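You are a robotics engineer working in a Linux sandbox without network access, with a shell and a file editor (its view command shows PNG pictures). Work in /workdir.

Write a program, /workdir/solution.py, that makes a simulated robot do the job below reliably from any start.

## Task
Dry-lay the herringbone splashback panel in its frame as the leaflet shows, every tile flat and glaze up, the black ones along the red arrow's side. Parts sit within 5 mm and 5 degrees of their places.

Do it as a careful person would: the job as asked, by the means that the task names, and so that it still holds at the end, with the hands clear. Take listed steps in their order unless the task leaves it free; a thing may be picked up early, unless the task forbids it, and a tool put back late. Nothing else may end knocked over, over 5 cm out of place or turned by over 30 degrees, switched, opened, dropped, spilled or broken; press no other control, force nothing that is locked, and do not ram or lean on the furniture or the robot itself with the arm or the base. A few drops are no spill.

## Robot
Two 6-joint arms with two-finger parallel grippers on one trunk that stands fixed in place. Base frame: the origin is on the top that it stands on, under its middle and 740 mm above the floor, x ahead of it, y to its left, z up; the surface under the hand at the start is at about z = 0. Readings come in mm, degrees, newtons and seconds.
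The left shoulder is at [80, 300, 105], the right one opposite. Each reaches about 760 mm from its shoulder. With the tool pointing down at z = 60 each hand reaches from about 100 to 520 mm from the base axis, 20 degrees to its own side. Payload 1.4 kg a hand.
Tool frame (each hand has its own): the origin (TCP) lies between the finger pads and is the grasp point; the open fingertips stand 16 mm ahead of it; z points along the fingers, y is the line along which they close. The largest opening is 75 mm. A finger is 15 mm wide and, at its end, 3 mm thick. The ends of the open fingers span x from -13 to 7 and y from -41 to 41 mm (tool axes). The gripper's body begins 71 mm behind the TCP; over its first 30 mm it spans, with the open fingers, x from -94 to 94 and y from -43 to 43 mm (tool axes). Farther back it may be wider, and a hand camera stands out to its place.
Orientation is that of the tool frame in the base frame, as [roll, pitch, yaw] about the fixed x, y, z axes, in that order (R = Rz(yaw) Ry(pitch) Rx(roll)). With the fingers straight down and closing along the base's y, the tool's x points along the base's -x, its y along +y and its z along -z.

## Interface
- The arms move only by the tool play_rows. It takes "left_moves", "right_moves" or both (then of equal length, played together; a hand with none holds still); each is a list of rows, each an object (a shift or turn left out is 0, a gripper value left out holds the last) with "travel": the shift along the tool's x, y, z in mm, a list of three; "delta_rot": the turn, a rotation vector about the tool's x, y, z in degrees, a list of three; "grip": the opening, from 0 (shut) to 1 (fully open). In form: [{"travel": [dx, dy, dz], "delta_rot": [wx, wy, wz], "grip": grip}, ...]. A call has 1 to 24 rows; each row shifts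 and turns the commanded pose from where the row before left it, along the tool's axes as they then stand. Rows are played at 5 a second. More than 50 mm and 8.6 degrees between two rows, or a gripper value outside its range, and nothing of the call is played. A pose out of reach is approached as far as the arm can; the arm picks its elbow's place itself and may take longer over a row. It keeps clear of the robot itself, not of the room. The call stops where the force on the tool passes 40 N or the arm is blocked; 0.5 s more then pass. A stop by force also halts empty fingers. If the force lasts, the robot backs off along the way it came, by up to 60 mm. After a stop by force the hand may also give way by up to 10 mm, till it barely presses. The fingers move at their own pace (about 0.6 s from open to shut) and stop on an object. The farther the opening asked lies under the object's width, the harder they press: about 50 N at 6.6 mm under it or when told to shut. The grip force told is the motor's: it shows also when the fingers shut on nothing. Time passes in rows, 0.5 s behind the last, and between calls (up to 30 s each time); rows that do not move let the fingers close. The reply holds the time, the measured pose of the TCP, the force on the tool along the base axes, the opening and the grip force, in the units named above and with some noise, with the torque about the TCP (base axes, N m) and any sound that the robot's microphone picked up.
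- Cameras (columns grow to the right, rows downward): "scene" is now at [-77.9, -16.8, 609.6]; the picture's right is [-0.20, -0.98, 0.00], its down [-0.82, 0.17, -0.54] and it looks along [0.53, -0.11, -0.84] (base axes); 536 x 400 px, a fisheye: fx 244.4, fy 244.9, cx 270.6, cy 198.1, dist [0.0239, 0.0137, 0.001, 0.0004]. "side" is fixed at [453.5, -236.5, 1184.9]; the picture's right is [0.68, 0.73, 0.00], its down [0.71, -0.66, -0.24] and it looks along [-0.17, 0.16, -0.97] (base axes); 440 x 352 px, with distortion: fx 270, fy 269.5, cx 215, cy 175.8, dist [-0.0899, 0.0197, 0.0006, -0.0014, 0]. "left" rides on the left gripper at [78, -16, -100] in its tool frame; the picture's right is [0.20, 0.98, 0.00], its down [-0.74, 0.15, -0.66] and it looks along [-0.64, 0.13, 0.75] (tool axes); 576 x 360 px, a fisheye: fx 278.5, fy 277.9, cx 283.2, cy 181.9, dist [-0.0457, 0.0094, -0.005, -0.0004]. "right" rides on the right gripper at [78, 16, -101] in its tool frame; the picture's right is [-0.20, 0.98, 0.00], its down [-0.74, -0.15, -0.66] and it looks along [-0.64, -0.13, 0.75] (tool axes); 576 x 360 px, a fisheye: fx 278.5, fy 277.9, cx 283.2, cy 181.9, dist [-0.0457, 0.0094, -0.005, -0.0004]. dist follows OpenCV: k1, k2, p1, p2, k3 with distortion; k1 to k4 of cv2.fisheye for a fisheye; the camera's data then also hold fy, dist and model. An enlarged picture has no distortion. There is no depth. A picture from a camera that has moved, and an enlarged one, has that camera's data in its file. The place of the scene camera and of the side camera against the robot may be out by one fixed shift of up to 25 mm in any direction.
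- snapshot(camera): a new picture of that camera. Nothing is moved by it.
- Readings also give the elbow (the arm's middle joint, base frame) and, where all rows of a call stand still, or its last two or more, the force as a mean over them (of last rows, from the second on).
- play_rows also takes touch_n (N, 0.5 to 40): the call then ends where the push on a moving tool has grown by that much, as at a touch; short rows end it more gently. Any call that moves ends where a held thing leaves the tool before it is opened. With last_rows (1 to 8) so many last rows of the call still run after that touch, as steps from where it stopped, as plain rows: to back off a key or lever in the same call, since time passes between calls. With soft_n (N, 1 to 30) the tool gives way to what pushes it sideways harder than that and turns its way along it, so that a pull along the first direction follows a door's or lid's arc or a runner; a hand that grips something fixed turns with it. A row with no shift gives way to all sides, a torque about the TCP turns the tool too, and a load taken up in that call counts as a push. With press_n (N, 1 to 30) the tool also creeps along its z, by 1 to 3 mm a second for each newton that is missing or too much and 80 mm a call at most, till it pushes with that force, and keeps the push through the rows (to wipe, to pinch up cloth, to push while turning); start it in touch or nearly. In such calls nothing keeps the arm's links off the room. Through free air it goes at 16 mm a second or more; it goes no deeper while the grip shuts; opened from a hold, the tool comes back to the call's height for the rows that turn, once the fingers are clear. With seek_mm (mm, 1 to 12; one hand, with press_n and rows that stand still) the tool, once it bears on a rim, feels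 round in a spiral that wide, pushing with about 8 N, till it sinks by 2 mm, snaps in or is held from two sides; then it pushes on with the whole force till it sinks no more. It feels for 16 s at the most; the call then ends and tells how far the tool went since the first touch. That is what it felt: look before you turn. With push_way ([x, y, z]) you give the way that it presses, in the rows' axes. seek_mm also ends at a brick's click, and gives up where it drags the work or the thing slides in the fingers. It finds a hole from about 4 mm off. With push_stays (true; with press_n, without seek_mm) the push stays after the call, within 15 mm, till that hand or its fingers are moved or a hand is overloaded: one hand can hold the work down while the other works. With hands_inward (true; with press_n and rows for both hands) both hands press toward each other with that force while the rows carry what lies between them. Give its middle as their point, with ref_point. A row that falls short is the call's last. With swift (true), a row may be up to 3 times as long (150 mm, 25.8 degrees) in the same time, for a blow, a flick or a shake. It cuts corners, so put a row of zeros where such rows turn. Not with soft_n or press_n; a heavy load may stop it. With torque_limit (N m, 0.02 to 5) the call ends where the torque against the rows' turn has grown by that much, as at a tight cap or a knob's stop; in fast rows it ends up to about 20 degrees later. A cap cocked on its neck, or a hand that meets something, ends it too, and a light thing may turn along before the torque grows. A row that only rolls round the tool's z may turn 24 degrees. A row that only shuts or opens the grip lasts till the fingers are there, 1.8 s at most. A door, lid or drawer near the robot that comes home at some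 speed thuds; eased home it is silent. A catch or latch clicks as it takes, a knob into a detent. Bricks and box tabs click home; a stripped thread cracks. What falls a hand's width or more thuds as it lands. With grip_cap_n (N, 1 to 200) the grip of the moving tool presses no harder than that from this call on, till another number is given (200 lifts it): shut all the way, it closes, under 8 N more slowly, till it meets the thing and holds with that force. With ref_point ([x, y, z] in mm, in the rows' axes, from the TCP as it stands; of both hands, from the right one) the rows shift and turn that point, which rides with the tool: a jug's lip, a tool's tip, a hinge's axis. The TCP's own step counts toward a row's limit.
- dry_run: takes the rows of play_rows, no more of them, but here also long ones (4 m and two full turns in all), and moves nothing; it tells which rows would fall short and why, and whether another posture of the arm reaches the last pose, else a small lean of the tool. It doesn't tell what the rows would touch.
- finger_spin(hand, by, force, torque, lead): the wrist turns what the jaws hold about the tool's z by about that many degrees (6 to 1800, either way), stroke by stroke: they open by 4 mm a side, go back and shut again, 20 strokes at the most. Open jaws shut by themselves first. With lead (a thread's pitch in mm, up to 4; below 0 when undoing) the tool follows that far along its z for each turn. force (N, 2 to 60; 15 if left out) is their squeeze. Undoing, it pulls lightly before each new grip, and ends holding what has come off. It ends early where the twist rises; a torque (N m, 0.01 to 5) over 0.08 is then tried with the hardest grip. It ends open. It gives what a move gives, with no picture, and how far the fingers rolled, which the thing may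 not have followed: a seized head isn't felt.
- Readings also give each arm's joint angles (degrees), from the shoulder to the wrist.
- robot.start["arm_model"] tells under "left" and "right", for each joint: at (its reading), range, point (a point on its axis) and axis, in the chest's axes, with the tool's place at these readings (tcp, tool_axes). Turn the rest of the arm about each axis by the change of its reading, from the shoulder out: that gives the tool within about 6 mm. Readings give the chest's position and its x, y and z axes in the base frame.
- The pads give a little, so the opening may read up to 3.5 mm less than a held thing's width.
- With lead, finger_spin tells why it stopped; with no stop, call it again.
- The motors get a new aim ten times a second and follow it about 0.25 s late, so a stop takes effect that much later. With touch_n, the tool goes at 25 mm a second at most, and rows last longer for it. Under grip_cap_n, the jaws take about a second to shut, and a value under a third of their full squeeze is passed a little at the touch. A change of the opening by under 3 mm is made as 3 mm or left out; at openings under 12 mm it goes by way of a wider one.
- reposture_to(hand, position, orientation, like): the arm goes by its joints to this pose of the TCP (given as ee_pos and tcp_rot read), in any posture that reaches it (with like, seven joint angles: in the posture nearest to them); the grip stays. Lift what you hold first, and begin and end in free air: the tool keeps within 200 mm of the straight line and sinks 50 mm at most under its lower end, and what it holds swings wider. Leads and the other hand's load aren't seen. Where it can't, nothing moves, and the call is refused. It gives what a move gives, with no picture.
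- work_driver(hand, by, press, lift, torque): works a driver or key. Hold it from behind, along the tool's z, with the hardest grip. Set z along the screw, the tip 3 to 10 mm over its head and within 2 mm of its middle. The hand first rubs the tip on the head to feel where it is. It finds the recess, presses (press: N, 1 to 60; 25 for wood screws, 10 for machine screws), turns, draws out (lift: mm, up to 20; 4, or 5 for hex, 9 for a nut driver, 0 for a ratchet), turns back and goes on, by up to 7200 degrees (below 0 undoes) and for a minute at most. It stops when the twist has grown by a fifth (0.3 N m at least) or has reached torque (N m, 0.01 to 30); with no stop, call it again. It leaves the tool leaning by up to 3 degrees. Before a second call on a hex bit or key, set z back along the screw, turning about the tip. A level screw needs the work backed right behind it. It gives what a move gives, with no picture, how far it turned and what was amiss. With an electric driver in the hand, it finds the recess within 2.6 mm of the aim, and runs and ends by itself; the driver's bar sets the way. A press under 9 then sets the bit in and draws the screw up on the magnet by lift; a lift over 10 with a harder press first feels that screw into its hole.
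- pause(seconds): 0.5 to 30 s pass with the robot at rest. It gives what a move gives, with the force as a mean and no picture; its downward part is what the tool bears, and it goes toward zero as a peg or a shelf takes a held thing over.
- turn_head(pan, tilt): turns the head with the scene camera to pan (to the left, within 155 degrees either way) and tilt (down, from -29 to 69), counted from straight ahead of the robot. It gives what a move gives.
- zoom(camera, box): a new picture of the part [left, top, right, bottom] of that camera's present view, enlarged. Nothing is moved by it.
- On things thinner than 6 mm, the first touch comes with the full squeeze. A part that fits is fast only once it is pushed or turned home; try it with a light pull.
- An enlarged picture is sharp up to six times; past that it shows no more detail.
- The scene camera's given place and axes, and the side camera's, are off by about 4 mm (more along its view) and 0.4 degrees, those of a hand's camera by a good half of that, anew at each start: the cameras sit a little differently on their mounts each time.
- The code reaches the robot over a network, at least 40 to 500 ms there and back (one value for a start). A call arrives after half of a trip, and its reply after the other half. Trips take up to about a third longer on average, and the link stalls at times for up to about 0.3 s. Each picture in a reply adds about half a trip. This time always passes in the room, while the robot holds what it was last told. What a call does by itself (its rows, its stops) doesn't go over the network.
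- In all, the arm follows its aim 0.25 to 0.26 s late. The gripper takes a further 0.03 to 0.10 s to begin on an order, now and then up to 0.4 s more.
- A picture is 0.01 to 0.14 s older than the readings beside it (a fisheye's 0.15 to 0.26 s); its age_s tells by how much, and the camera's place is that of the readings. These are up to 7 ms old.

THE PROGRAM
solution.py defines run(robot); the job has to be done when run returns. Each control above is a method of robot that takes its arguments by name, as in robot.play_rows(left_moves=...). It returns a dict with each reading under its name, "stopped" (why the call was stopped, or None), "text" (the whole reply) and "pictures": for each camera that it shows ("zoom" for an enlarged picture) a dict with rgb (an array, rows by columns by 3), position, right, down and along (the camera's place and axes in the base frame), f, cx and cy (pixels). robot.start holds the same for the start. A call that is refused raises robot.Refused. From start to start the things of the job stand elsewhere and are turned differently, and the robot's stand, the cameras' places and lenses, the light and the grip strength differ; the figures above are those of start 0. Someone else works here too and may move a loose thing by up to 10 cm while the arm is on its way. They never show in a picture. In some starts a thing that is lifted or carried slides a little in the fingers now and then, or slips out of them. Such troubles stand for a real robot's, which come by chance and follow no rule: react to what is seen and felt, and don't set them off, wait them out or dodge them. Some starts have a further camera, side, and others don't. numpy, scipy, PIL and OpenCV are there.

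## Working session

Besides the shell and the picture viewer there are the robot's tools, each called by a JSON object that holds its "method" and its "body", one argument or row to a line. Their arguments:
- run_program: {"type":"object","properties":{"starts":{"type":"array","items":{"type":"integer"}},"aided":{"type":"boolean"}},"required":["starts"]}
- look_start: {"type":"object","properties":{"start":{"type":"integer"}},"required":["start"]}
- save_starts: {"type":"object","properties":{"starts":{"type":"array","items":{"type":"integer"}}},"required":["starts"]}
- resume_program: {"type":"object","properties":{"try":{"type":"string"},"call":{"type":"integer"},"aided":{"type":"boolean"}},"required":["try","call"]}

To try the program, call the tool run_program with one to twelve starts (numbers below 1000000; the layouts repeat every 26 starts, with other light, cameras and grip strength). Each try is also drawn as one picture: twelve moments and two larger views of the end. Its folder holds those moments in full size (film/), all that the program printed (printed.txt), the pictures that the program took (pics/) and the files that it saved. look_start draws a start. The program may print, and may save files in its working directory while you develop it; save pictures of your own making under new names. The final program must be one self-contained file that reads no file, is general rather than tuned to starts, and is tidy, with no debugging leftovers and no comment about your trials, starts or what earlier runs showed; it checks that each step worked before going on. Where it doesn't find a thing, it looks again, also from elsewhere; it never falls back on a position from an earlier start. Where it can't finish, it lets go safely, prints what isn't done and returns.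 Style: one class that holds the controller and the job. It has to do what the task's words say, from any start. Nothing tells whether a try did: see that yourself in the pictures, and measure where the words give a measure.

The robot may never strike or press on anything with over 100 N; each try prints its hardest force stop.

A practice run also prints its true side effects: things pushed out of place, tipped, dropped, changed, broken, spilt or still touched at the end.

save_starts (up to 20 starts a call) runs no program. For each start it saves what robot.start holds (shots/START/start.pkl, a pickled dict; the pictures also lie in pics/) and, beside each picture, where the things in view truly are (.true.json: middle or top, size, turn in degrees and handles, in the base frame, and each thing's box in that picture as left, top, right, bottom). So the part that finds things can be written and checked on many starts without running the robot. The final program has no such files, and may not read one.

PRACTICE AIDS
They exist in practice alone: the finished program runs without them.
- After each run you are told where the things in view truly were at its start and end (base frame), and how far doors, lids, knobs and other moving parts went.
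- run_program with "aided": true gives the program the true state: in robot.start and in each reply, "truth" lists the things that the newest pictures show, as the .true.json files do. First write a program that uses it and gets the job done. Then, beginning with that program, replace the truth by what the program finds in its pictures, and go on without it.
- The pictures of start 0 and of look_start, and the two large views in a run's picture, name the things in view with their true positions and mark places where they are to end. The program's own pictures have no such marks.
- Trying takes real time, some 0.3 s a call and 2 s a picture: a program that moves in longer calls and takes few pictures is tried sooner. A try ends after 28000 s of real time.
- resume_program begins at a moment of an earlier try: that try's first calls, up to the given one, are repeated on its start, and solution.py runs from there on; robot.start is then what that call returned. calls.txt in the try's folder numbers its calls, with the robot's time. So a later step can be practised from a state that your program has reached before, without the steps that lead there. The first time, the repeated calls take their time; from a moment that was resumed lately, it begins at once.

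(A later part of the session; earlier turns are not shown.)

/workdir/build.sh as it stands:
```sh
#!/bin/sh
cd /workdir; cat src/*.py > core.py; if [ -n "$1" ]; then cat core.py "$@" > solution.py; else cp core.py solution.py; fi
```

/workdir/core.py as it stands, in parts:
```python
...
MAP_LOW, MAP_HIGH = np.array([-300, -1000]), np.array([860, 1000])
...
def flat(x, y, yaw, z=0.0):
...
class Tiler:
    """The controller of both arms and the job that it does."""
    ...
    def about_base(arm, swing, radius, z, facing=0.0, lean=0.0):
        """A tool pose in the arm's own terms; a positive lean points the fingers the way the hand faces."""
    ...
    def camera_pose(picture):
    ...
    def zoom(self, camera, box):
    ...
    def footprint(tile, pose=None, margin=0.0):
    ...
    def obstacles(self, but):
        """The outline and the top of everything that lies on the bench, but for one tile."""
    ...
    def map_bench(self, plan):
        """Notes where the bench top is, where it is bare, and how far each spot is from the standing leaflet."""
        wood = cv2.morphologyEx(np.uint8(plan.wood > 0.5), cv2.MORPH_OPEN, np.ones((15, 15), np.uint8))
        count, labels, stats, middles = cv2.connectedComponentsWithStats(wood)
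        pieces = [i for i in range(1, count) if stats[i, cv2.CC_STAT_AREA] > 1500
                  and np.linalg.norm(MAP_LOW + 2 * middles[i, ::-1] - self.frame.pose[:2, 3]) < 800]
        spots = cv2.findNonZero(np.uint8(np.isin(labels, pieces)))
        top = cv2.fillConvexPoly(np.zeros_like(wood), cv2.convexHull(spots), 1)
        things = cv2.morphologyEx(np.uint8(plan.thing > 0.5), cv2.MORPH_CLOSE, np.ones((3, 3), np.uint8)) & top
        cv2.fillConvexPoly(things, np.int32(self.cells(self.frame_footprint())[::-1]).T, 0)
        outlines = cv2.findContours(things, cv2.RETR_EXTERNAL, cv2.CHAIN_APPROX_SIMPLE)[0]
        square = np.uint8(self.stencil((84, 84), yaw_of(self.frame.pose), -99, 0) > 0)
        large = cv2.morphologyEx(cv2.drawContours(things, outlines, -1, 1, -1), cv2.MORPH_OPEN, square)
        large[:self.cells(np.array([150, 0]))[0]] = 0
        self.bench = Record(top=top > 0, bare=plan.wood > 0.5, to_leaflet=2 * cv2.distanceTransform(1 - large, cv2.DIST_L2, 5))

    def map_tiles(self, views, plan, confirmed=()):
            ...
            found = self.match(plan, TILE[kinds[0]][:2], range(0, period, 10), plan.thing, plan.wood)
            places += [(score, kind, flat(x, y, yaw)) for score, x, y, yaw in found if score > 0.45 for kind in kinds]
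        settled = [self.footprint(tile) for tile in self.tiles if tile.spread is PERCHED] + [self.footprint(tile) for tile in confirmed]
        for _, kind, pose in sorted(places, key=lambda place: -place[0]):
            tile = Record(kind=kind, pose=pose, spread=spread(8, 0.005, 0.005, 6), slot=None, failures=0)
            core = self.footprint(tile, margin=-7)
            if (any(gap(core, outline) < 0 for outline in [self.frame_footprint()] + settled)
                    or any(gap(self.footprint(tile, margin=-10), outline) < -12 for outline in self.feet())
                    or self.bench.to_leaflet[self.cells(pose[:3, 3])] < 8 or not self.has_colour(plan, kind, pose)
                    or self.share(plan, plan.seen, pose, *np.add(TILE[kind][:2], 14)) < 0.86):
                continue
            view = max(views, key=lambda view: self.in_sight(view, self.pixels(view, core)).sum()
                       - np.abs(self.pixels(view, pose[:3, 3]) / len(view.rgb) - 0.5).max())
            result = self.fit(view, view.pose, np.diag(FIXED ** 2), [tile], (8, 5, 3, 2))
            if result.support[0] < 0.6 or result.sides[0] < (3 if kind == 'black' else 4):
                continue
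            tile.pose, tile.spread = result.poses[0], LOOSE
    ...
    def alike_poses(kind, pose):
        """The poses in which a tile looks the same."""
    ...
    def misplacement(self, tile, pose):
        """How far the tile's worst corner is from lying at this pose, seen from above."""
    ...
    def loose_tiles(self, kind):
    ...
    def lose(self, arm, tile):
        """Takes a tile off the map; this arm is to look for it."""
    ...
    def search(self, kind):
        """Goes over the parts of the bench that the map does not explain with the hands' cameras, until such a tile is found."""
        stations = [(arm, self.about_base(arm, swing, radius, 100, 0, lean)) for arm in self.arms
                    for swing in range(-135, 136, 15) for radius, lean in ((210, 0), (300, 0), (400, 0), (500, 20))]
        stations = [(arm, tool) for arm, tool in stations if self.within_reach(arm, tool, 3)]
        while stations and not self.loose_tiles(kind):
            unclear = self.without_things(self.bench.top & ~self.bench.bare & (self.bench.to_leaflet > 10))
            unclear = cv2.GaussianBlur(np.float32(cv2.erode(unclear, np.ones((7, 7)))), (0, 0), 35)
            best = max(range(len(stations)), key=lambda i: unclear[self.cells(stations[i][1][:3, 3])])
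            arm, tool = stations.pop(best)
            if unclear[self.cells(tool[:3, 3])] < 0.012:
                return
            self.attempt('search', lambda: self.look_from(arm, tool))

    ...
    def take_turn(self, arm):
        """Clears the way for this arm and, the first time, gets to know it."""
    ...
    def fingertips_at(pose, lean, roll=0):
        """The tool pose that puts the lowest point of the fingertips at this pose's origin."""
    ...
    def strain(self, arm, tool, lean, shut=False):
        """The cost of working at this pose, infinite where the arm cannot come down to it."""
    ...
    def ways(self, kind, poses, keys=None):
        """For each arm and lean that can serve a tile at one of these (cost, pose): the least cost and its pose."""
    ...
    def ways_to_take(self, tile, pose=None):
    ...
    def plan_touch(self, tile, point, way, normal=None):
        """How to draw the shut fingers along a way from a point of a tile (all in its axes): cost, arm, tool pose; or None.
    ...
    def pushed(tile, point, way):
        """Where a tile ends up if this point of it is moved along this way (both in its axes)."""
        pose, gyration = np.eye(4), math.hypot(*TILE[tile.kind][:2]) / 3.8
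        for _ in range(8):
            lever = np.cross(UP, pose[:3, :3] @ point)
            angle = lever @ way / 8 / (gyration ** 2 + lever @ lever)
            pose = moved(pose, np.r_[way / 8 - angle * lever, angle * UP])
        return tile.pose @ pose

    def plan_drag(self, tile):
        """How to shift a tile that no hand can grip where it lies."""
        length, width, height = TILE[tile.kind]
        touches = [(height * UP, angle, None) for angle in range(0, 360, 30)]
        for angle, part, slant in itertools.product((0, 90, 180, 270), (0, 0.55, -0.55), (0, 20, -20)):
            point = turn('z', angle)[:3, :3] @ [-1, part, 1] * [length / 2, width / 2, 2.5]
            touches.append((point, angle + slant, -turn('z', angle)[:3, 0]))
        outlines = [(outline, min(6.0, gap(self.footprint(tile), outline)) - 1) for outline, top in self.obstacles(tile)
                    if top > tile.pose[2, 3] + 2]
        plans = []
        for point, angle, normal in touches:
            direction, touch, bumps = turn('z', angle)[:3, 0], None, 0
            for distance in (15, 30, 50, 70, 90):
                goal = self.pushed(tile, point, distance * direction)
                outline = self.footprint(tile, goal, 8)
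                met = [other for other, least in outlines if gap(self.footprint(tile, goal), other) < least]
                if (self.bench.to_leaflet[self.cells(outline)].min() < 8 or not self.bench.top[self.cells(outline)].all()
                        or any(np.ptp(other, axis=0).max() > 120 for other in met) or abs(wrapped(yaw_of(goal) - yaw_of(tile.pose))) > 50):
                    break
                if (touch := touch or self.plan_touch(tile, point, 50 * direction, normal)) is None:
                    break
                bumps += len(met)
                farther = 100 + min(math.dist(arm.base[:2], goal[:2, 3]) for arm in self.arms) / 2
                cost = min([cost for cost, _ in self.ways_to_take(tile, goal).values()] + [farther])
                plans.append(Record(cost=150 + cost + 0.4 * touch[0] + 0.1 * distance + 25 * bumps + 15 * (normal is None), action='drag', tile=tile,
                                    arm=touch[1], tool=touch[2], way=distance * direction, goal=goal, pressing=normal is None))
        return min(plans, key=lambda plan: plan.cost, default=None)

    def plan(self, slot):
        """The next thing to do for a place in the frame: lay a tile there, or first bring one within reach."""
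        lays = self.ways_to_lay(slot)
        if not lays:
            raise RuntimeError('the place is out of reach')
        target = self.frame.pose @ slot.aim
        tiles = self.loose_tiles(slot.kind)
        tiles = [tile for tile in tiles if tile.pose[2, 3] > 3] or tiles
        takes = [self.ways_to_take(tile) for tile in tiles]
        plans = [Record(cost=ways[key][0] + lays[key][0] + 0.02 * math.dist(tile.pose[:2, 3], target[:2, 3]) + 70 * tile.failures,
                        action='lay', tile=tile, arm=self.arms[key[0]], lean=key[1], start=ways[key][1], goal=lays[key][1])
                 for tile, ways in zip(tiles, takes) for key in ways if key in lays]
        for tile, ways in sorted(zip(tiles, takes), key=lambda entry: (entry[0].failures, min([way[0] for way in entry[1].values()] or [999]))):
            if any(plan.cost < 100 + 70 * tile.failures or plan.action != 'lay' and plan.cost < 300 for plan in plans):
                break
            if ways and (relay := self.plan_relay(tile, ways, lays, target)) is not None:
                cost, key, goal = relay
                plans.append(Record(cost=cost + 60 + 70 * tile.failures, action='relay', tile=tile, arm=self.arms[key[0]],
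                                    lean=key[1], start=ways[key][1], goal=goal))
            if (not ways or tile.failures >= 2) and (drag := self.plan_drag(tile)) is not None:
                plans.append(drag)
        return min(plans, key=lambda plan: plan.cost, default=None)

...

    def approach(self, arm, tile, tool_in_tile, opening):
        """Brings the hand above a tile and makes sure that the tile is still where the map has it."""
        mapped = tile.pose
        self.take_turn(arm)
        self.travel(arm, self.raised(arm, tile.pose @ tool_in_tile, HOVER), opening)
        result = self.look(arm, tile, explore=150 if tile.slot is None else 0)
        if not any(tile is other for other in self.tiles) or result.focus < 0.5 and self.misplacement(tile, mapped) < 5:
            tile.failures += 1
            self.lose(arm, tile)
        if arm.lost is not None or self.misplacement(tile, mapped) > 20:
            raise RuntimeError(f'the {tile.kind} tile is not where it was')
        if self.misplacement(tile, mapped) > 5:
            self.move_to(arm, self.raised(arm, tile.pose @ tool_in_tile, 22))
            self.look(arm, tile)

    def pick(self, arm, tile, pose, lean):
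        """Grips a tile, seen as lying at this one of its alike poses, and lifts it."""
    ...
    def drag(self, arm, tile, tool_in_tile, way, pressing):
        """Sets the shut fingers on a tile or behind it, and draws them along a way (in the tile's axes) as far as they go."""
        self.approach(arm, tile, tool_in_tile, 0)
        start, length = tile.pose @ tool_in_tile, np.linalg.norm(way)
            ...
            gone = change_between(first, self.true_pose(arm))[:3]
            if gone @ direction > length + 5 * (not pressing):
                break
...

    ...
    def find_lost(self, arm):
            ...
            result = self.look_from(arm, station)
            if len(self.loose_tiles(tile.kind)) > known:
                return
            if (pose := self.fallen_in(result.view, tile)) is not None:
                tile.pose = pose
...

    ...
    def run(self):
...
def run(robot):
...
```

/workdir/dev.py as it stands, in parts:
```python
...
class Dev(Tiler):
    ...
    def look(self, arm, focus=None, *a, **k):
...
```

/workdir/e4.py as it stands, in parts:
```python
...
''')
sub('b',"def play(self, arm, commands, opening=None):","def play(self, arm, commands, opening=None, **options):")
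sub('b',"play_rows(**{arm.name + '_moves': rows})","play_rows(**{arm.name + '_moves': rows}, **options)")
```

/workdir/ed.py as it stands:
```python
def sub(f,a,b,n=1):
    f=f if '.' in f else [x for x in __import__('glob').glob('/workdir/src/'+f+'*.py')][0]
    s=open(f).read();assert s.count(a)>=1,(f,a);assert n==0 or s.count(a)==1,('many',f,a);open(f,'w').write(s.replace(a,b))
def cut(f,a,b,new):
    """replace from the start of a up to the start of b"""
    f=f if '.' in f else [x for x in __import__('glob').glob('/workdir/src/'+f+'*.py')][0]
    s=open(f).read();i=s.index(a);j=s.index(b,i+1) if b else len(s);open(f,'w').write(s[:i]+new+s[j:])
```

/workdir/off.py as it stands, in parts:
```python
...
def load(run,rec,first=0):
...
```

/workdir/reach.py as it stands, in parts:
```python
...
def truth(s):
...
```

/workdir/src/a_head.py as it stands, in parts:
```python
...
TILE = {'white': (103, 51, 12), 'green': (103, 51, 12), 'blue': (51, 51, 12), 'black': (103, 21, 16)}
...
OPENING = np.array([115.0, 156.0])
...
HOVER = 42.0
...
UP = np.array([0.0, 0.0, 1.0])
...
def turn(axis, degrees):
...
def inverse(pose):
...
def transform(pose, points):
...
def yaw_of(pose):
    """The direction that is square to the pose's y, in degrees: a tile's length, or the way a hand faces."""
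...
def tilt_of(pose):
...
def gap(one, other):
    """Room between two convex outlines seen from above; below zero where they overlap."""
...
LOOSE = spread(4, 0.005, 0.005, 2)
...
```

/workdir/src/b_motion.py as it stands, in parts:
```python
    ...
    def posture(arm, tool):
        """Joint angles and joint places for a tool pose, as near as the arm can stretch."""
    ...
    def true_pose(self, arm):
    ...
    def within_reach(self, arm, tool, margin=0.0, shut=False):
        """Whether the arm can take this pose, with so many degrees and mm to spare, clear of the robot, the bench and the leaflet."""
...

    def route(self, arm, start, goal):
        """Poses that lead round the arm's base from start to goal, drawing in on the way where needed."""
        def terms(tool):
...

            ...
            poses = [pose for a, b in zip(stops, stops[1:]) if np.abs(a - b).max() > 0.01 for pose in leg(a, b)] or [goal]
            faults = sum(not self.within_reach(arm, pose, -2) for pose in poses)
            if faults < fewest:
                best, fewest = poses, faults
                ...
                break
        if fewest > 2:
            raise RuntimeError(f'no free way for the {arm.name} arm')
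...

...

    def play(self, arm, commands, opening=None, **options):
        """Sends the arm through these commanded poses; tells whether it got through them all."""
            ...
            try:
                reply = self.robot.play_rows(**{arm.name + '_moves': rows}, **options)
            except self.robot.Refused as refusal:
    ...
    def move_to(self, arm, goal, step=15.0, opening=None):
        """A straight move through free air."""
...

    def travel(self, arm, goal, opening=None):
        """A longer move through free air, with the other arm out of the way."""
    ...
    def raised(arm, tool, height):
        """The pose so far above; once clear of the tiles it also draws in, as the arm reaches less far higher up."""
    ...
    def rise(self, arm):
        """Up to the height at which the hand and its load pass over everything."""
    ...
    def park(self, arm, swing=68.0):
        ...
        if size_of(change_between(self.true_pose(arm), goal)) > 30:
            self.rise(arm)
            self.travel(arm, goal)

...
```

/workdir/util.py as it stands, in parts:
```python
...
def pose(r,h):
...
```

```bash
cd /workdir; cat reach.py dbg.py; ls runs/025_start24 | head -80
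```

```text
import numpy as np,pickle,json,glob,cv2
from util import down
np.set_printoptions(precision=1,suppress=True,linewidth=200)
LO=np.array([-148,-88,2,-88,2,-118.]);HI=np.array([173,118,175,88,178,118.])
def ik(side,p,R):
    # side +1 left
    W=p+R@np.array([-44,0,-166.3])-np.array([60,300*side,105.])
    az=np.arctan2(W[1],W[0]);c,s=np.cos(az),np.sin(az)
    Rl=np.array([[c,s,0],[-s,c,0],[0,0,1]])@R
    a=Rl[:,2];th=np.arctan2(a[0],a[2])%(2*np.pi)
    r=np.hypot(W[0],W[1])-20-74*np.sin(th);z=W[2]-74*np.cos(th)
    d=np.hypot(r,z);L1,L2=264,np.hypot(245,60)
    if d>L1+L2-3:return None
    e=np.arccos((d*d-L1*L1-L2*L2)/(2*L1*L2))
    q2=np.arctan2(r,z)-np.arctan2(L2*np.sin(e),L1+L2*np.cos(e));q3=e+np.arctan2(60,245)
    b=np.array([np.cos(th),0,-np.sin(th)])
    q5=np.pi/2+side*np.arcsin(a[1])*-1
    q6=np.arctan2(b@Rl[:,1],b@Rl[:,0])*side*-1
    q=np.degrees([-side*az,q2,q3,th-q2-q3,q5,q6])
    return q
def ok(q,m=2): return q is not None and (q>LO+m).all() and (q<HI-m).all()
def truth(s):
    T={}
    for f in glob.glob(f'shots/{s}/pics/*.true.json'):
        for t in json.load(open(f))['things']: T[(t['name'],tuple(t['centre']))]=t
    return list(T.values())
if __name__=='__main__':
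  from util import pose
  d=pickle.load(open('shots/5/start.pkl','rb'))
  for h,s in (('left',1),('right',-1)): print(ik(s,*pose(d,h)),d[h+'_joint angles'])
  print(ik(-1,np.array([415.,-379.7,28.6]),down(90)))
  for s in range(26):
    out=[]
    for t in truth(s):
        best=(99,)
        for side in (1,-1):
            for k in range(0,360,90 if 'blue' in t['name'] else 180):
                for lean in sorted(range(-60,65,5),key=abs):
                    if ok(ik(side,np.array([*t['centre'][:2],24]),down(t['yaw']+k,lean))):
                        best=min(best,(abs(lean),lean,side));break
        r=min(np.hypot(t['centre'][0]-60,t['centre'][1]-300*sd) for sd in (1,-1))
        if best[0]>0 or r<170: out.append(f"{t['name'][:8]}@{t['centre'][:2]} r{r:.0f} lean{best[1:]}")
    print(s,out)
import numpy as np,cv2
def overlay(t,view,res,k=1):
    im=cv2.resize(np.clip(view.rgb[:,:,::-1],0,255).astype('u1'),None,fx=k,fy=k,interpolation=cv2.INTER_CUBIC);e=res.edges
    for u,f,a,m,n,sc in zip(e.pixels,e.found,e.agrees,e.miss,e.normal,e.scale):
        p=u+m*sc*n
        cv2.circle(im,tuple(int(x) for x in ((p+.5)*k-.5)*16),17,(0,255,0) if a else (0,0,255) if f else (255,0,255),-1,cv2.LINE_AA,4)
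    return im
def lines(res,i):
    e=res.edges;s=''
    for l in np.unique(e.line[e.owner==i]):
        m=e.line==l;g=m&e.found
        s+=f"{e.signal[m][0]}:{-np.median(e.miss[g]) if g.any() else 9:+.2f}({(m&e.agrees).sum()}/{g.sum()}/{m.sum()}) "
    return s
import glob
def picof(run,call):
    calls=[int(l.split()[0]) for l in open(f'{run}/calls.txt') if l.split()[-1]=='zoom' and l.split()[0].isdigit()]
    fs=sorted(glob.glob(f'{run}/pics/*zoom.png'),key=lambda f:int(f.split('/')[-1].split('_')[0]))
    return fs[calls.index(call)-len(calls)]
L0017.jpg
L0019.jpg
L0021.jpg
L0023.jpg
L0025.jpg
L0031.jpg
L0033.jpg
L0037.jpg
L0052.jpg
L0053.jpg
L0056.jpg
L0078.jpg
L0081.jpg
L0088.jpg
L0091.jpg
L0113.jpg
L0116.jpg
L0134.jpg
L0137.jpg
L0152.jpg
L0155.jpg
L0160.jpg
L0163.jpg
L0179.jpg
L0181.jpg
L0198.jpg
L0201.jpg
L0220.jpg
L0223.jpg
L0239.jpg
L0241.jpg
L0256.jpg
L0259.jpg
L0280.jpg
L0283.jpg
L0288.jpg
calls.txt
film
film.png
fits.pkl
log.txt
pics
printed.txt
solution.py
```

```bash
cd /workdir; cut -c1-200 runs/025_start25/log.txt | grep -v '^ *settle\|^ *look\|fallen\|^ *->' | head -30; echo; cut -c1-200 runs/025_start12/log.txt | head -40; cat runs/025_start12/printed.txt | head -20
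```

```text
survey 2
calibrate 11 left
calibrate 24 right
far [('white', '(655.3,-541.9,0.0|70.0)')]
PLAN 0 white (655.3,-541.9,0.0|70.0) -> (662.4,-553.0,0.0|62.9) 595.7882827133242 False [ -5.1 -14.1   0. ] [-28.9  51.7  68.8  21.3 -19.1  67.4] 42.0  est-true [0.3 0.1 0. ] 0.0
drag 37 right white(655.3,-541.9,0.0|70.0) (24.6,45.1,14.4|-159.6) [ -5.1 -14.1   0. ] False
predicted (669.2,-556.8,0.0|62.2)
find_lost 50 right
far [('white', '(668.1,-549.8,0.0|62.0)')]
PLAN 0 white (668.1,-549.8,0.0|62.0) -> (674.3,-553.0,0.0|75.2) 597.4388483810156 False [ -5.1 -14.1   0. ] [-19.8  53.8  60.4  31.8   2.7 -86. ] 34.0  est-true [ 2.1 -1.8  0. ] 1.0
drag 53 right white(668.1,-549.8,0.0|62.0) (-28.8,41.8,15.8|3.3) [ -5.1 -14.1   0. ] False
predicted (678.4,-556.0,0.0|80.7)
find_lost 68 right
far [('white', '(676.5,-554.9,-0.0|72.6)')]
PLAN 1 white (676.5,-554.9,-0.0|72.6) -> (683.2,-556.9,-0.0|85.9) 605.5194806687673 False [ -5.1 -14.1   0. ] [-20.4  51.7  69.6  16.8   3.2 -86.5] 42.00000000000003  est-true [ 0.5 -0.9 -0. ] 0.6
drag 71 right white(676.5,-554.9,-0.0|72.6) (-26.9,43.9,14.4|-7.8) [ -5.1 -14.1   0. ] False
predicted (688.2,-558.6,-0.0|90.1)
find_lost 86 right
far [('white', '(687.5,-556.6,-0.0|82.0)')]
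PLAN 0 white (687.5,-556.6,-0.0|82.0) -> (701.0,-561.3,-0.0|87.2) 616.2219198701825 False [ -5.1 -14.1   0. ] [ -23.    51.9   68.9   19.   -13.4 -105.3] 42.0  est-true [-0.5  0.4 -0. ] 1.0
drag 89 right white(687.5,-556.6,-0.0|82.0) (-1.0,43.5,14.4|5.3) [ -5.1 -14.1   0. ] False
predicted (709.9,-563.9,-0.0|89.5)
find_lost 104 right
far [('white', '(702.3,-561.0,0.0|87.0)')]
PLAN 0 white (702.3,-561.0,0.0|87.0) -> (709.3,-561.3,0.0|100.3) 621.6223315308275 False [ -5.1 -14.1   0. ] [-20.7  56.   67.7   6.5   3.3 -87.2] 50.0  est-true [-0.7 -1.   0. ] 1.0
drag 107 right white(702.3,-561.0,0.0|87.0) (-23.7,46.3,12.8|-22.1) [ -5.1 -14.1   0. ] False
predicted (714.3,-561.9,0.0|104.7)
find_lost 122 right
far [('white', '(709.9,-559.7,0.0|94.6)')]
PLAN 0 white (709.9,-559.7,0.0|94.6) -> (724.0,-561.4,0.0|99.9) 630.0723880344185 False [ -5.1 -14.1   0. ] [ -23.8   54.2   70.7    7.1  -16.  -103.9] 50.0  est-true [-3.1 -0.7  0. ] 0.6

survey 2
-> frame (318.3,-256.0,-0.0|-0.0) 11 blu(431.0,-26.1,0.0|62.2) blu(365.6,119.3,0.0|19.9) blu(349.5,-490.7,0.0|40.5) gre(190.4,-25.9,-0.0|8.0) gre(592.5,3.7,0.0|7.6) gre(50.4,120.1,0.0|77.8) gre(328.7,
calibrate 11 left
  look 19 l tr=1 d[-10.1 -18.3 -2.8|-3.1 -1.5 6.0] sd[1.6 0.8 0.6] n=244/264
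  look 21 l tr=1 d[-0.1 -0.4 1.5|-0.3 -0.5 0.0] sd[1.3 0.9 0.6] n=294/295
look 23 l tr=0 d[9.5 -3.1 13.6|-0.5 -5.3 -1.2] sd[3.6 4.3 2.1] n=39/89
look 25 l tr=0 d[0.0 0.0 0.0|0.0 0.0 0.0] sd[6.3 5.4 3.6] n=0/0
Traceback (most recent call last):
  File "solution.py", line 1793, in run
    t.run()
    ~~~~~^^
  File "solution.py", line 1611, in run
    self.finish()
    ~~~~~~~~~~~^^
  File "solution.py", line 1799, in <lambda>
    Dev.finish=lambda t:job(t)
                        ~~~^^^
  File "solution.py", line 1803, in job
    t.take_turn(arm)
    ~~~~~~~~~~~^^^^^
  File "solution.py", line 934, in take_turn
    self.park(self.other(arm))
    ~~~~~~~~~^^^^^^^^^^^^^^^^^
  File "solution.py", line 435, in park
    self.travel(arm, goal)
    ~~~~~~~~~~~^^^^^^^^^^^
  File "solution.py", line 380, in travel
    poses = self.route(arm, self.true_pose(arm), goal)
  File "solution.py", line 333, in route
    raise RuntimeError(f'no free way for the {arm.name} arm')
RuntimeError: no free way for the left arm

frame (318.3,-256.0,-0.0|-0.0)
x: no free way for the left arm
Traceback (most recent call last):
  File "solution.py", line 1793, in run
    t.run()
    ~~~~~^^
  File "solution.py", line 1611, in run
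    self.finish()
    ~~~~~~~~~~~^^
  File "solution.py", line 1799, in <lambda>
    Dev.finish=lambda t:job(t)
                        ~~~^^^
  File "solution.py", line 1803, in job
    t.take_turn(arm)
    ~~~~~~~~~~~^^^^^
  File "solution.py", line 934, in take_turn
    self.park(self.other(arm))
    ~~~~~~~~~^^^^^^^^^^^^^^^^^
  File "solution.py", line 435, in park
    self.travel(arm, goal)
    ~~~~~~~~~~~^^^^^^^^^^^
```

View /workdir/runs/025_start25/film.png

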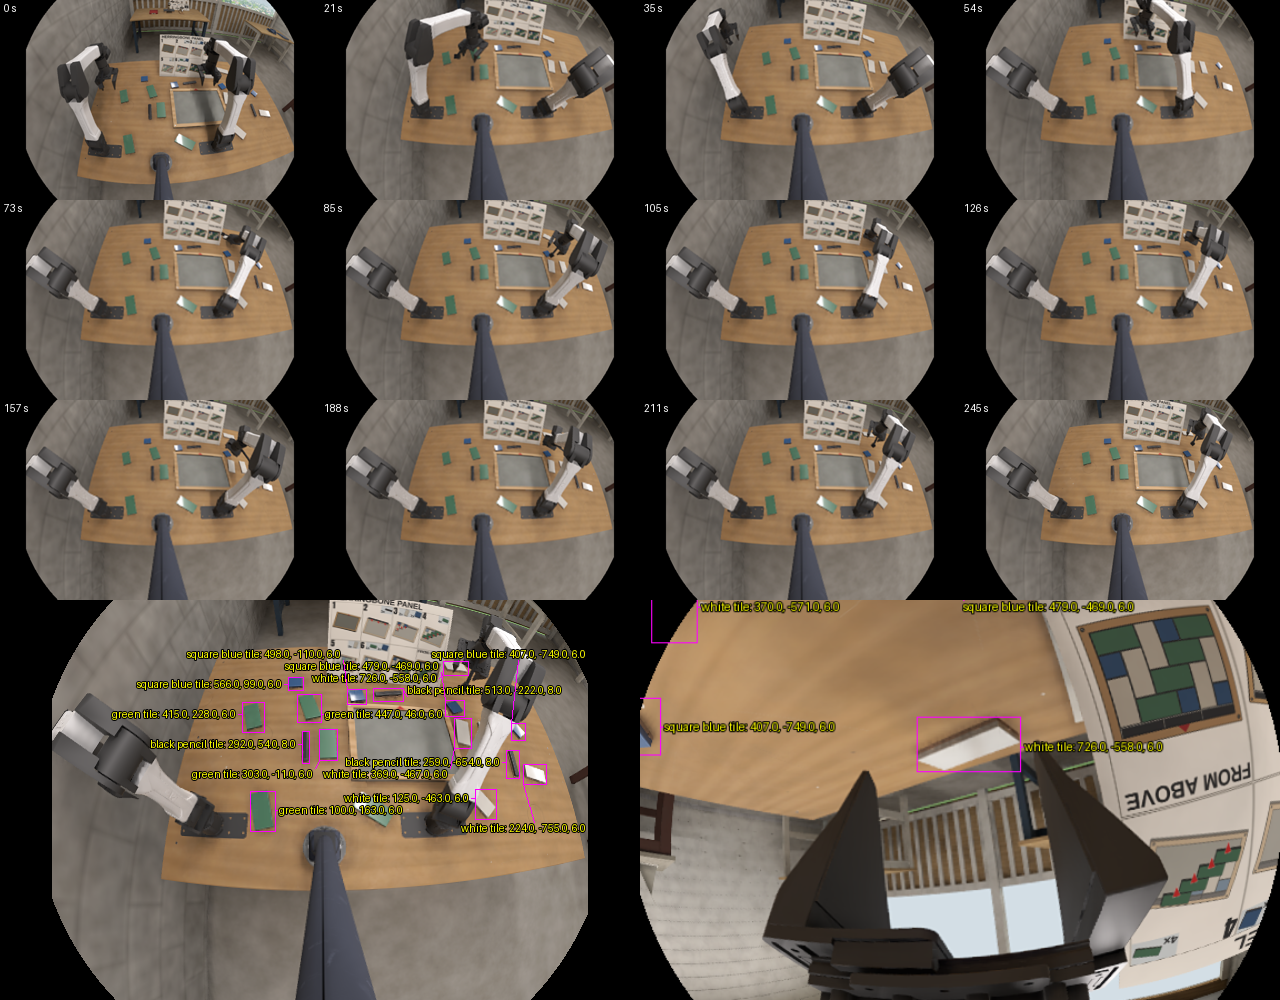

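```bash
cd /workdir && cat t14.py; ls runs/025_start25/pics | head -30; head -14 runs/025_start25/calls.txt; cat runs/025_start25/pics/$(ls runs/025_start25/pics | grep json | sed -n 8p)
```

```text
from core import *
import pickle,time,sys,glob,json
from reach import truth
np.set_printoptions(precision=0,suppress=True,linewidth=200)
class R: pass
def check(t,s,name):
    tr=truth(s);out=[];used=set()
    for x in t.tiles:
        i,m=min(enumerate(tr),key=lambda k:math.dist(k[1]['centre'][:2],x.pose[:2,3]))
        if math.dist(m['centre'][:2],x.pose[:2,3])<35 and x.kind in m['name']: used.add(i)
        else: out.append(f'+{x.kind}{x.pose[:2,3]}')
    print(name,len(t.tiles),*out,*['-'+m['name'][:12]+str(m['centre'][:2]) for i,m in enumerate(tr) if i not in used])
for d in sorted(glob.glob('runs/013_start*')):
    s=int(d.split('start')[1])
    D=pickle.load(open(f'{d}/data.pkl','rb'));r=R();r.start=D['start'];t=Tiler(r)
    rd,vs=D['sets'][0]
    for v in vs: v.rgb=t.balanced(v.rgb.astype('f4'));t.cover(v, np.vstack([MAST[0] + 30 * CUBE, MAST[1] + 8 * CUBE]))
    t.scene_view=lambda p,h: Record(**vars(min(vs,key=lambda v:np.abs(t.pixels(v,p)-268).max())))
    t.find_frame(vs);plan=t.from_above(vs,MAP_LOW,MAP_HIGH,12);t.map_bench(plan);t.map_tiles(vs,plan)
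    check(t,s,d)
000_left.json
000_left.png
000_right.json
000_right.png
000_scene.json
000_scene.png
000_side.json
000_side.png
002_scene.json
002_scene.png
006_zoom.json
006_zoom.png
007_zoom.json
007_zoom.png
008_zoom.json
008_zoom.png
009_zoom.json
009_zoom.png
010_zoom.json
010_zoom.png
011_zoom.json
011_zoom.png
012_zoom.json
012_zoom.png
016_zoom.json
016_zoom.png
018_zoom.json
018_zoom.png
019_zoom.json
019_zoom.png
1 1.3 s turn_head
2 1.4 s snapshot
3 5.0 s play_rows
4 8.6 s play_rows
5 8.7 s zoom
6 8.8 s zoom
7 8.9 s zoom
8 9.0 s zoom
9 9.2 s zoom
10 9.3 s zoom
11 12.4 s zoom
12 21.3 s play_rows
13 23.1 s play_rows
14 23.1 s zoom
{"position": [-94.6, 0.0, 594.7], "right": [-0.0002, -1.0, 0.0], "down": [-0.9324, 0.0002, -0.3616], "along": [0.3616, -0.0001, -0.9324], "f": 211.1, "cx": 452.6, "cy": 83.0, "age_s": 0.191}
```

```bash
cd /workdir && cat > replay.py <<'EOF'
"""offline survey from the pictures of a run"""
import pickle,glob,json,numpy as np,cv2
from core import *
from reach import truth
np.set_printoptions(precision=1,suppress=True,linewidth=200)
def pic(f):
    d=json.load(open(f[:-3]+'json'));d['rgb']=cv2.imread(f)[:,:,::-1];return d
def survey(run):
    s=int(run.split('start')[1]);start=pickle.load(open(f'shots/{s%26}/start.pkl','rb'))
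    zs=iter(sorted(glob.glob(f'runs/{run}/pics/*zoom.png')))
    t=Tiler(Record(start=start,zoom=lambda **k:{'pictures':{'zoom':pic(next(zs))}}))
    t.scene_pose=t.camera_pose(pic(f'runs/{run}/pics/002_scene.png'))
    def park(arm,swing=68): arm.reading=arm.command=t.about_base(arm,arm.side*swing,200,110)
    t.park=park
    mb=t.map_bench
    def keep(plan): t.plan0=plan;mb(plan)
    t.map_bench=keep
    t.survey();del t.park,t.map_bench
    return t
def draw(t,name='pics/z.png',extra=()):
    im=np.zeros(t.bench.top.shape+(3,),'u1');im[t.bench.top]=(60,60,60);im[t.bench.bare]+=np.uint8((0,40,80));im[t.bench.to_leaflet==0]=(0,0,255)
    def poly(o,c): cv2.polylines(im,[np.int32((o[:,:2]-MAP_LOW)[:,::-1]/2)],True,c,1)
    for o,_ in t.obstacles(None): poly(o,(255,255,255))
    for o in extra: poly(o,(0,255,0))
    cv2.imwrite(name,im[::-1,::-1]);return im
if __name__=='__main__':
    import sys
    ims=[draw(survey(r)) for r in sys.argv[1:]]
    cv2.imwrite('pics/z.png',np.vstack([i[::-1,::-1] for i in ims]))
EOF
./build.sh dev.py; python3 replay.py 025_start25 025_start12
```

```text
(no output)
```

View /workdir/pics/z.png

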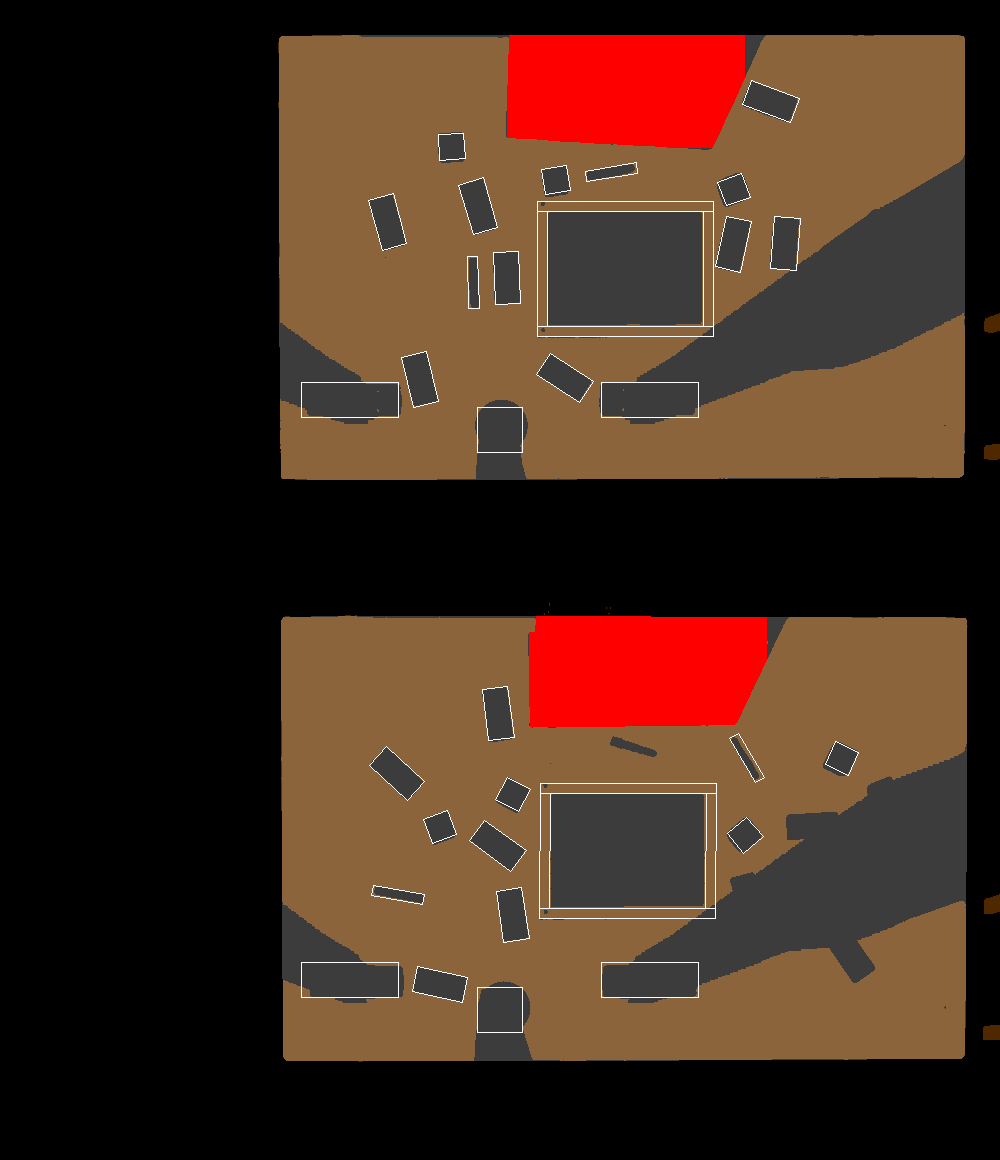

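```bash
cd /workdir && cat > t15.py <<'EOF'
import pickle,numpy as np
from core import *
start=pickle.load(open('shots/0/start.pkl','rb'));t=Tiler(Record(start=start));a=t.arms[0]
for psi in range(0,91,10):
    row=[]
    for lean in (0,10,20,30,38):
        rs=[r for r in range(400,660,4) if t.ways('white',[(0,p) for p in t.alike_poses('white',flat(a.base[0]+r,a.base[1],psi))],[(0,lean)])]
        row.append(max(rs) if rs else 0)
    print(psi,row,round(500+110*math.cos(math.radians(psi))))
for roll in (0,30,45,60,90):
    row=[]
    for lean in (0,12,24,34,42,46,50,54,58):
        rs=[r for r in range(400,800,4) if t.strain(a,t.fingertips_at(flat(a.base[0]+r,a.base[1],0,2.5),lean,roll),lean,True)<1e9]
        row.append(max(rs) if rs else 0)
    print('hook roll',roll,row)
EOF
python3 t15.py
```

```text
0 [436, 492, 536, 584, 624] 610
10 [440, 492, 536, 584, 624] 608
20 [440, 492, 536, 580, 616] 603
30 [444, 492, 532, 572, 608] 595
40 [448, 492, 528, 564, 592] 584
50 [452, 492, 520, 552, 576] 571
60 [460, 488, 516, 540, 556] 555
70 [496, 488, 508, 524, 536] 538
80 [488, 484, 492, 500, 500] 519
90 [480, 480, 476, 468, 452] 500
hook roll 0 [440, 500, 560, 608, 644, 0, 0, 0, 0]
hook roll 30 [448, 508, 564, 612, 652, 668, 0, 0, 0]
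hook roll 45 [456, 516, 572, 620, 660, 676, 692, 0, 0]
hook roll 60 [464, 528, 584, 632, 668, 684, 700, 716, 0]
hook roll 90 [484, 552, 612, 656, 692, 708, 720, 732, 0]
```

```bash
cd /workdir && cat > e5.py <<'EOF'
from ed import *
sub('d','''        large[:self.cells(np.array([150, 0]))[0]] = 0
        self.bench = Record(top=top > 0, bare=plan.wood > 0.5, to_leaflet=2 * cv2.distanceTransform(1 - large, cv2.DIST_L2, 5))
''','''        # The leaflet stands behind the frame; of what it covers in the picture, only its foot is seen in its true place.
        spots = transform(inverse(self.frame.pose), np.pad(MAP_LOW + 2 * np.argwhere(large), ((0, 0), (0, 1))))
        spots = spots[spots[:, 0] > OPENING[0]]
        beside = np.ones_like(large)
        if len(spots):
            foot = spots[spots[:, 0] < spots[:, 0].min() + 40]
            cells = self.cells(transform(self.frame.pose, np.vstack([foot, foot + [200, 0, 0]])))
            cv2.fillConvexPoly(beside, cv2.convexHull(np.int32(cells[::-1]).T), 0)
        self.bench = Record(top=top > 0, bare=plan.wood > 0.5, leaflet=large > 0, to_leaflet=2 * cv2.distanceTransform(beside, cv2.DIST_L2, 5))
''')
sub('d','''or self.bench.to_leaflet[self.cells(pose[:3, 3])] < 8 or not''','''or self.bench.to_leaflet[self.cells(pose[:3, 3])] < 8 or not''')
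sub('d','''self.bench.top & ~self.bench.bare & (self.bench.to_leaflet > 10))''','''self.bench.top & ~self.bench.bare & ~self.bench.leaflet)''')
sub('b','''            faults = sum(not self.within_reach(arm, pose, -2) for pose in poses)
''','''            faults = sum(not self.within_reach(arm, pose, -2) for pose in poses)
''')
sub('b','def route(self, arm, start, goal):','def route(self, arm, start, goal, leeway):')
sub('b','''drawing in on the way where needed."""''','''drawing in where needed; so many of them may be unsafe."""''')
sub('b','if fewest > 2:','if fewest > leeway:')
sub('b','def travel(self, arm, goal, opening=None):','def travel(self, arm, goal, opening=None, leeway=2):')
sub('b','self.route(arm, self.true_pose(arm), goal)','self.route(arm, self.true_pose(arm), goal, leeway)')
sub('b','''            self.rise(arm)
            self.travel(arm, goal)''','''            self.rise(arm)
            self.travel(arm, goal, leeway=math.inf)''')
sub('b','def play(self, arm, commands, opening=None, **options):','def play(self, arm, commands, opening=None):')
sub('b',"{arm.name + '_moves': rows}, **options)","{arm.name + '_moves': rows})")
sub('e','math.hypot(*TILE[tile.kind][:2]) / 3.8','math.hypot(*TILE[tile.kind][:2]) / 2.3')
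cut('e','    def plan_drag','    def plan(self','''    def shortfall(self, tile, pose):
        """About how much too far out a tile lies for a grip; one that points at an arm can be taken from farther."""
        outs = [(alike[:2, 0], alike[:2, 3] - arm.base[:2]) for arm in self.arms for alike in self.alike_poses(tile.kind, pose)]
        return min(np.linalg.norm(out) - 485 - 135 * along @ out / np.linalg.norm(out) for along, out in outs)

    def slides(self, tile, point, direction):
        """Where a tile gets to if it is pushed on and on at this point: length of the way, pose, number of tiles met."""
        outlines = [(outline, min(6.0, gap(self.footprint(tile), outline)) - 1) for outline, top in self.obstacles(tile)
                    if top > tile.pose[2, 3] + 2]
        to_leaflet = min(16, self.bench.to_leaflet[self.cells(self.footprint(tile))].min() - 3)
        for length in (20, 40, 60, 80, 100):
            goal = self.pushed(tile, point, length * direction)
            outline = self.footprint(tile, goal)
            met = [other for other, least in outlines if gap(outline, other) < least]
            if (self.bench.to_leaflet[self.cells(outline)].min() < to_leaflet or any(np.ptp(other, axis=0).max() > 120 for other in met)
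                    or not self.bench.top[self.cells(self.footprint(tile, goal, 15))].all()):
                return
            yield length, goal, len(met)

    def plan_drag(self, tile):
        """How to shift a tile that no hand can grip where it lies: to where one can, or else nearer."""
        length, width, height = TILE[tile.kind]
        touches = [(height * UP, angle, None) for angle in range(0, 360, 30)]
        for angle, part, slant in itertools.product((0, 90, 180, 270), (0, 0.55, -0.55), (0, 20, -20)):
            point = turn('z', angle)[:3, :3] @ [-1, part, 1] * [length / 2, width / 2, 2.5]
            touches.append((point, angle + slant, -turn('z', angle)[:3, 0]))
        plans, now = [], self.shortfall(tile, tile.pose)
        for point, angle, normal in touches:
            direction, touch, bumps, before = turn('z', angle)[:3, 0], None, 0, 150 + max(now, 0)
            for distance, goal, met in self.slides(tile, point, direction):
                left = self.shortfall(tile, goal)
                if left > max(now, -20) or (touch := touch or self.plan_touch(tile, point, 50 * direction, normal)) is None:
                    break
                takes = [cost for cost, _ in self.ways_to_take(tile, goal).values()]
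                cost, bumps = min(takes + [150 + max(left, 0)]), bumps + met
                # A tile tends to stop short, so the pose one step back counts too.
                if takes or now > 0 and left < now - 12:
                    plans.append(Record(cost=150 + (cost + before) / 2 + 0.4 * touch[0] + 0.1 * distance + 15 * bumps + 15 * (normal is None),
                                        action='drag', tile=tile, arm=touch[1], tool=touch[2], way=distance * direction, goal=goal,
                                        pressing=normal is None))
                before = cost
        return min(plans, key=lambda plan: plan.cost, default=None)

''')
cut('f','    def approach','    def pick','''    def approach(self, arm, tile, tool_in_tile, opening, clearness=0.5):
        """Brings the hand above a tile and makes sure that the tile shows so clearly where the map has it."""
        mapped = tile.pose
        self.take_turn(arm)
        self.travel(arm, self.raised(arm, tile.pose @ tool_in_tile, HOVER), opening)
        result = self.look(arm, tile, explore=150 if tile.slot is None else 0)
        if not any(tile is other for other in self.tiles) or result.focus < clearness and self.misplacement(tile, mapped) < 5:
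            tile.failures += 1
            self.lose(arm, tile)
        if arm.lost is not None or self.misplacement(tile, mapped) > 20:
            raise RuntimeError(f'the {tile.kind} tile is not where it was')
        if self.misplacement(tile, mapped) > 5:
            self.move_to(arm, self.raised(arm, tile.pose @ tool_in_tile, 22))
            self.look(arm, tile)

''')
sub('f','self.approach(arm, tile, tool_in_tile, 0)','self.approach(arm, tile, tool_in_tile, 0, 0.5 * pressing)')
sub('f','length + 5 * (not pressing)','length + 9 * (not pressing)')
sub('f','''            if len(self.loose_tiles(tile.kind)) > known:
                return
''','''            if found := self.loose_tiles(tile.kind)[known:]:
                found[0].failures = tile.failures * (self.misplacement(tile, found[0].pose) < 8)
                return
''')
EOF
python3 e5.py && ./build.sh dev.py && cat > t16.py <<'EOF'
from replay import *
import sys,time
def P(p): return f'({p[0,3]:.0f},{p[1,3]:.0f}|{yaw_of(p):.0f})'
ims=[]
for run in sys.argv[1:]:
    t=survey(run);s=int(run.split('start')[1]);extra=[]
    for m in truth(s):
        k=[k for k in TILE if k in m['name']]
        if k and all(math.dist(x.pose[:2,3],m['centre'][:2])>35 for x in t.tiles): t.tiles.append(Record(kind=k[0],pose=flat(*m['centre'][:2],m['yaw']),spread=LOOSE,slot=None,failures=0))
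    for x in t.tiles:
        for i in range(4):
            if t.ways_to_take(x):break
            t0=time.time();p=t.plan_drag(x)
            if p is None: print(s,x.kind,P(x.pose),'NONE');break
            print(s,x.kind,P(x.pose),'->',P(p.goal),round(p.cost),p.pressing,p.way,'lean',round(180-tilt_of(p.tool)),'roll',round(np.degrees(t.posture(p.arm,x.pose@p.tool).angles[5])),'short',round(t.shortfall(x,x.pose)),round(t.shortfall(x,p.goal)),f'{time.time()-t0:.1f}s')
            extra.append(t.footprint(x));x.pose=p.goal
    ims.append(draw(t,extra=extra)[::-1,::-1])
cv2.imwrite('pics/z.png',cv2.resize(np.vstack(ims),None,fx=.7,fy=.7,interpolation=cv2.INTER_AREA))
EOF
python3 t16.py 025_start25 025_start12 025_start24 020_start1 020_start3
```

```text
25 white (657,-542|70) -> (596,-508|20) 288 False [  0. 100.   0.] lean 50 roll -103 short 155 -12 1.2s
12 green (593,4|8) -> (570,50|-35) 200 False [-27.4  75.2   0. ] lean 24 roll 105 short 3 -51 1.6s
12 black (526,-263|-106) -> (501,-315|-94) 161 False [ 56.4 -20.5   0. ] lean 12 roll -83 short -65 -50 2.0s
12 white (410,-774|-159) -> (366,-725|148) 200 False [ 34.2 -94.    0. ] lean 34 roll -87 short 68 -87 1.6s
24 green (605,406|125) -> (632,367|149) 203 False [-56.4  20.5   0. ] lean 12 roll -105 short 16 -16 1.2s
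24 blue (744,365|73) -> (720,315|100) 372 False [-56.4  20.5   0. ] lean 50 roll -86 short 77 42 0.7s
24 blue (720,315|100) -> (673,281|113) 307 False [-20.5  56.4   0. ] lean 50 roll -103 short 42 5 0.8s
24 black (658,618|106) -> (680,542|65) 423 False [-94.  -34.2   0. ] lean 50 roll -86 short 163 84 0.7s
24 black (680,542|65) -> (604,538|14) 245 False [-34.2  94.    0. ] lean 42 roll 85 short 84 -24 0.6s
24 green (465,726|-44) -> (383,677|-22) 191 False [-34.2 -94.    0. ] lean 34 roll -86 short 102 -32 1.4s
1 black (446,305|92) -> (436,230|109) 177 False [-75.2  27.4   0. ] lean 0 roll -82 short -101 -168 1.9s
1 green (351,798|143) -> (315,709|121) 189 False [-34.2  94.    0. ] lean 34 roll -86 short 76 -64 1.3s
3 black (560,-233|96) -> (537,-142|73) 314 False [94.  34.2  0. ] lean 34 roll -2 short 15 -61 0.8s
3 black (599,-557|72) -> (545,-503|123) 204 False [34.2 94.   0. ] lean 42 roll 0 short 93 -72 1.0s
```

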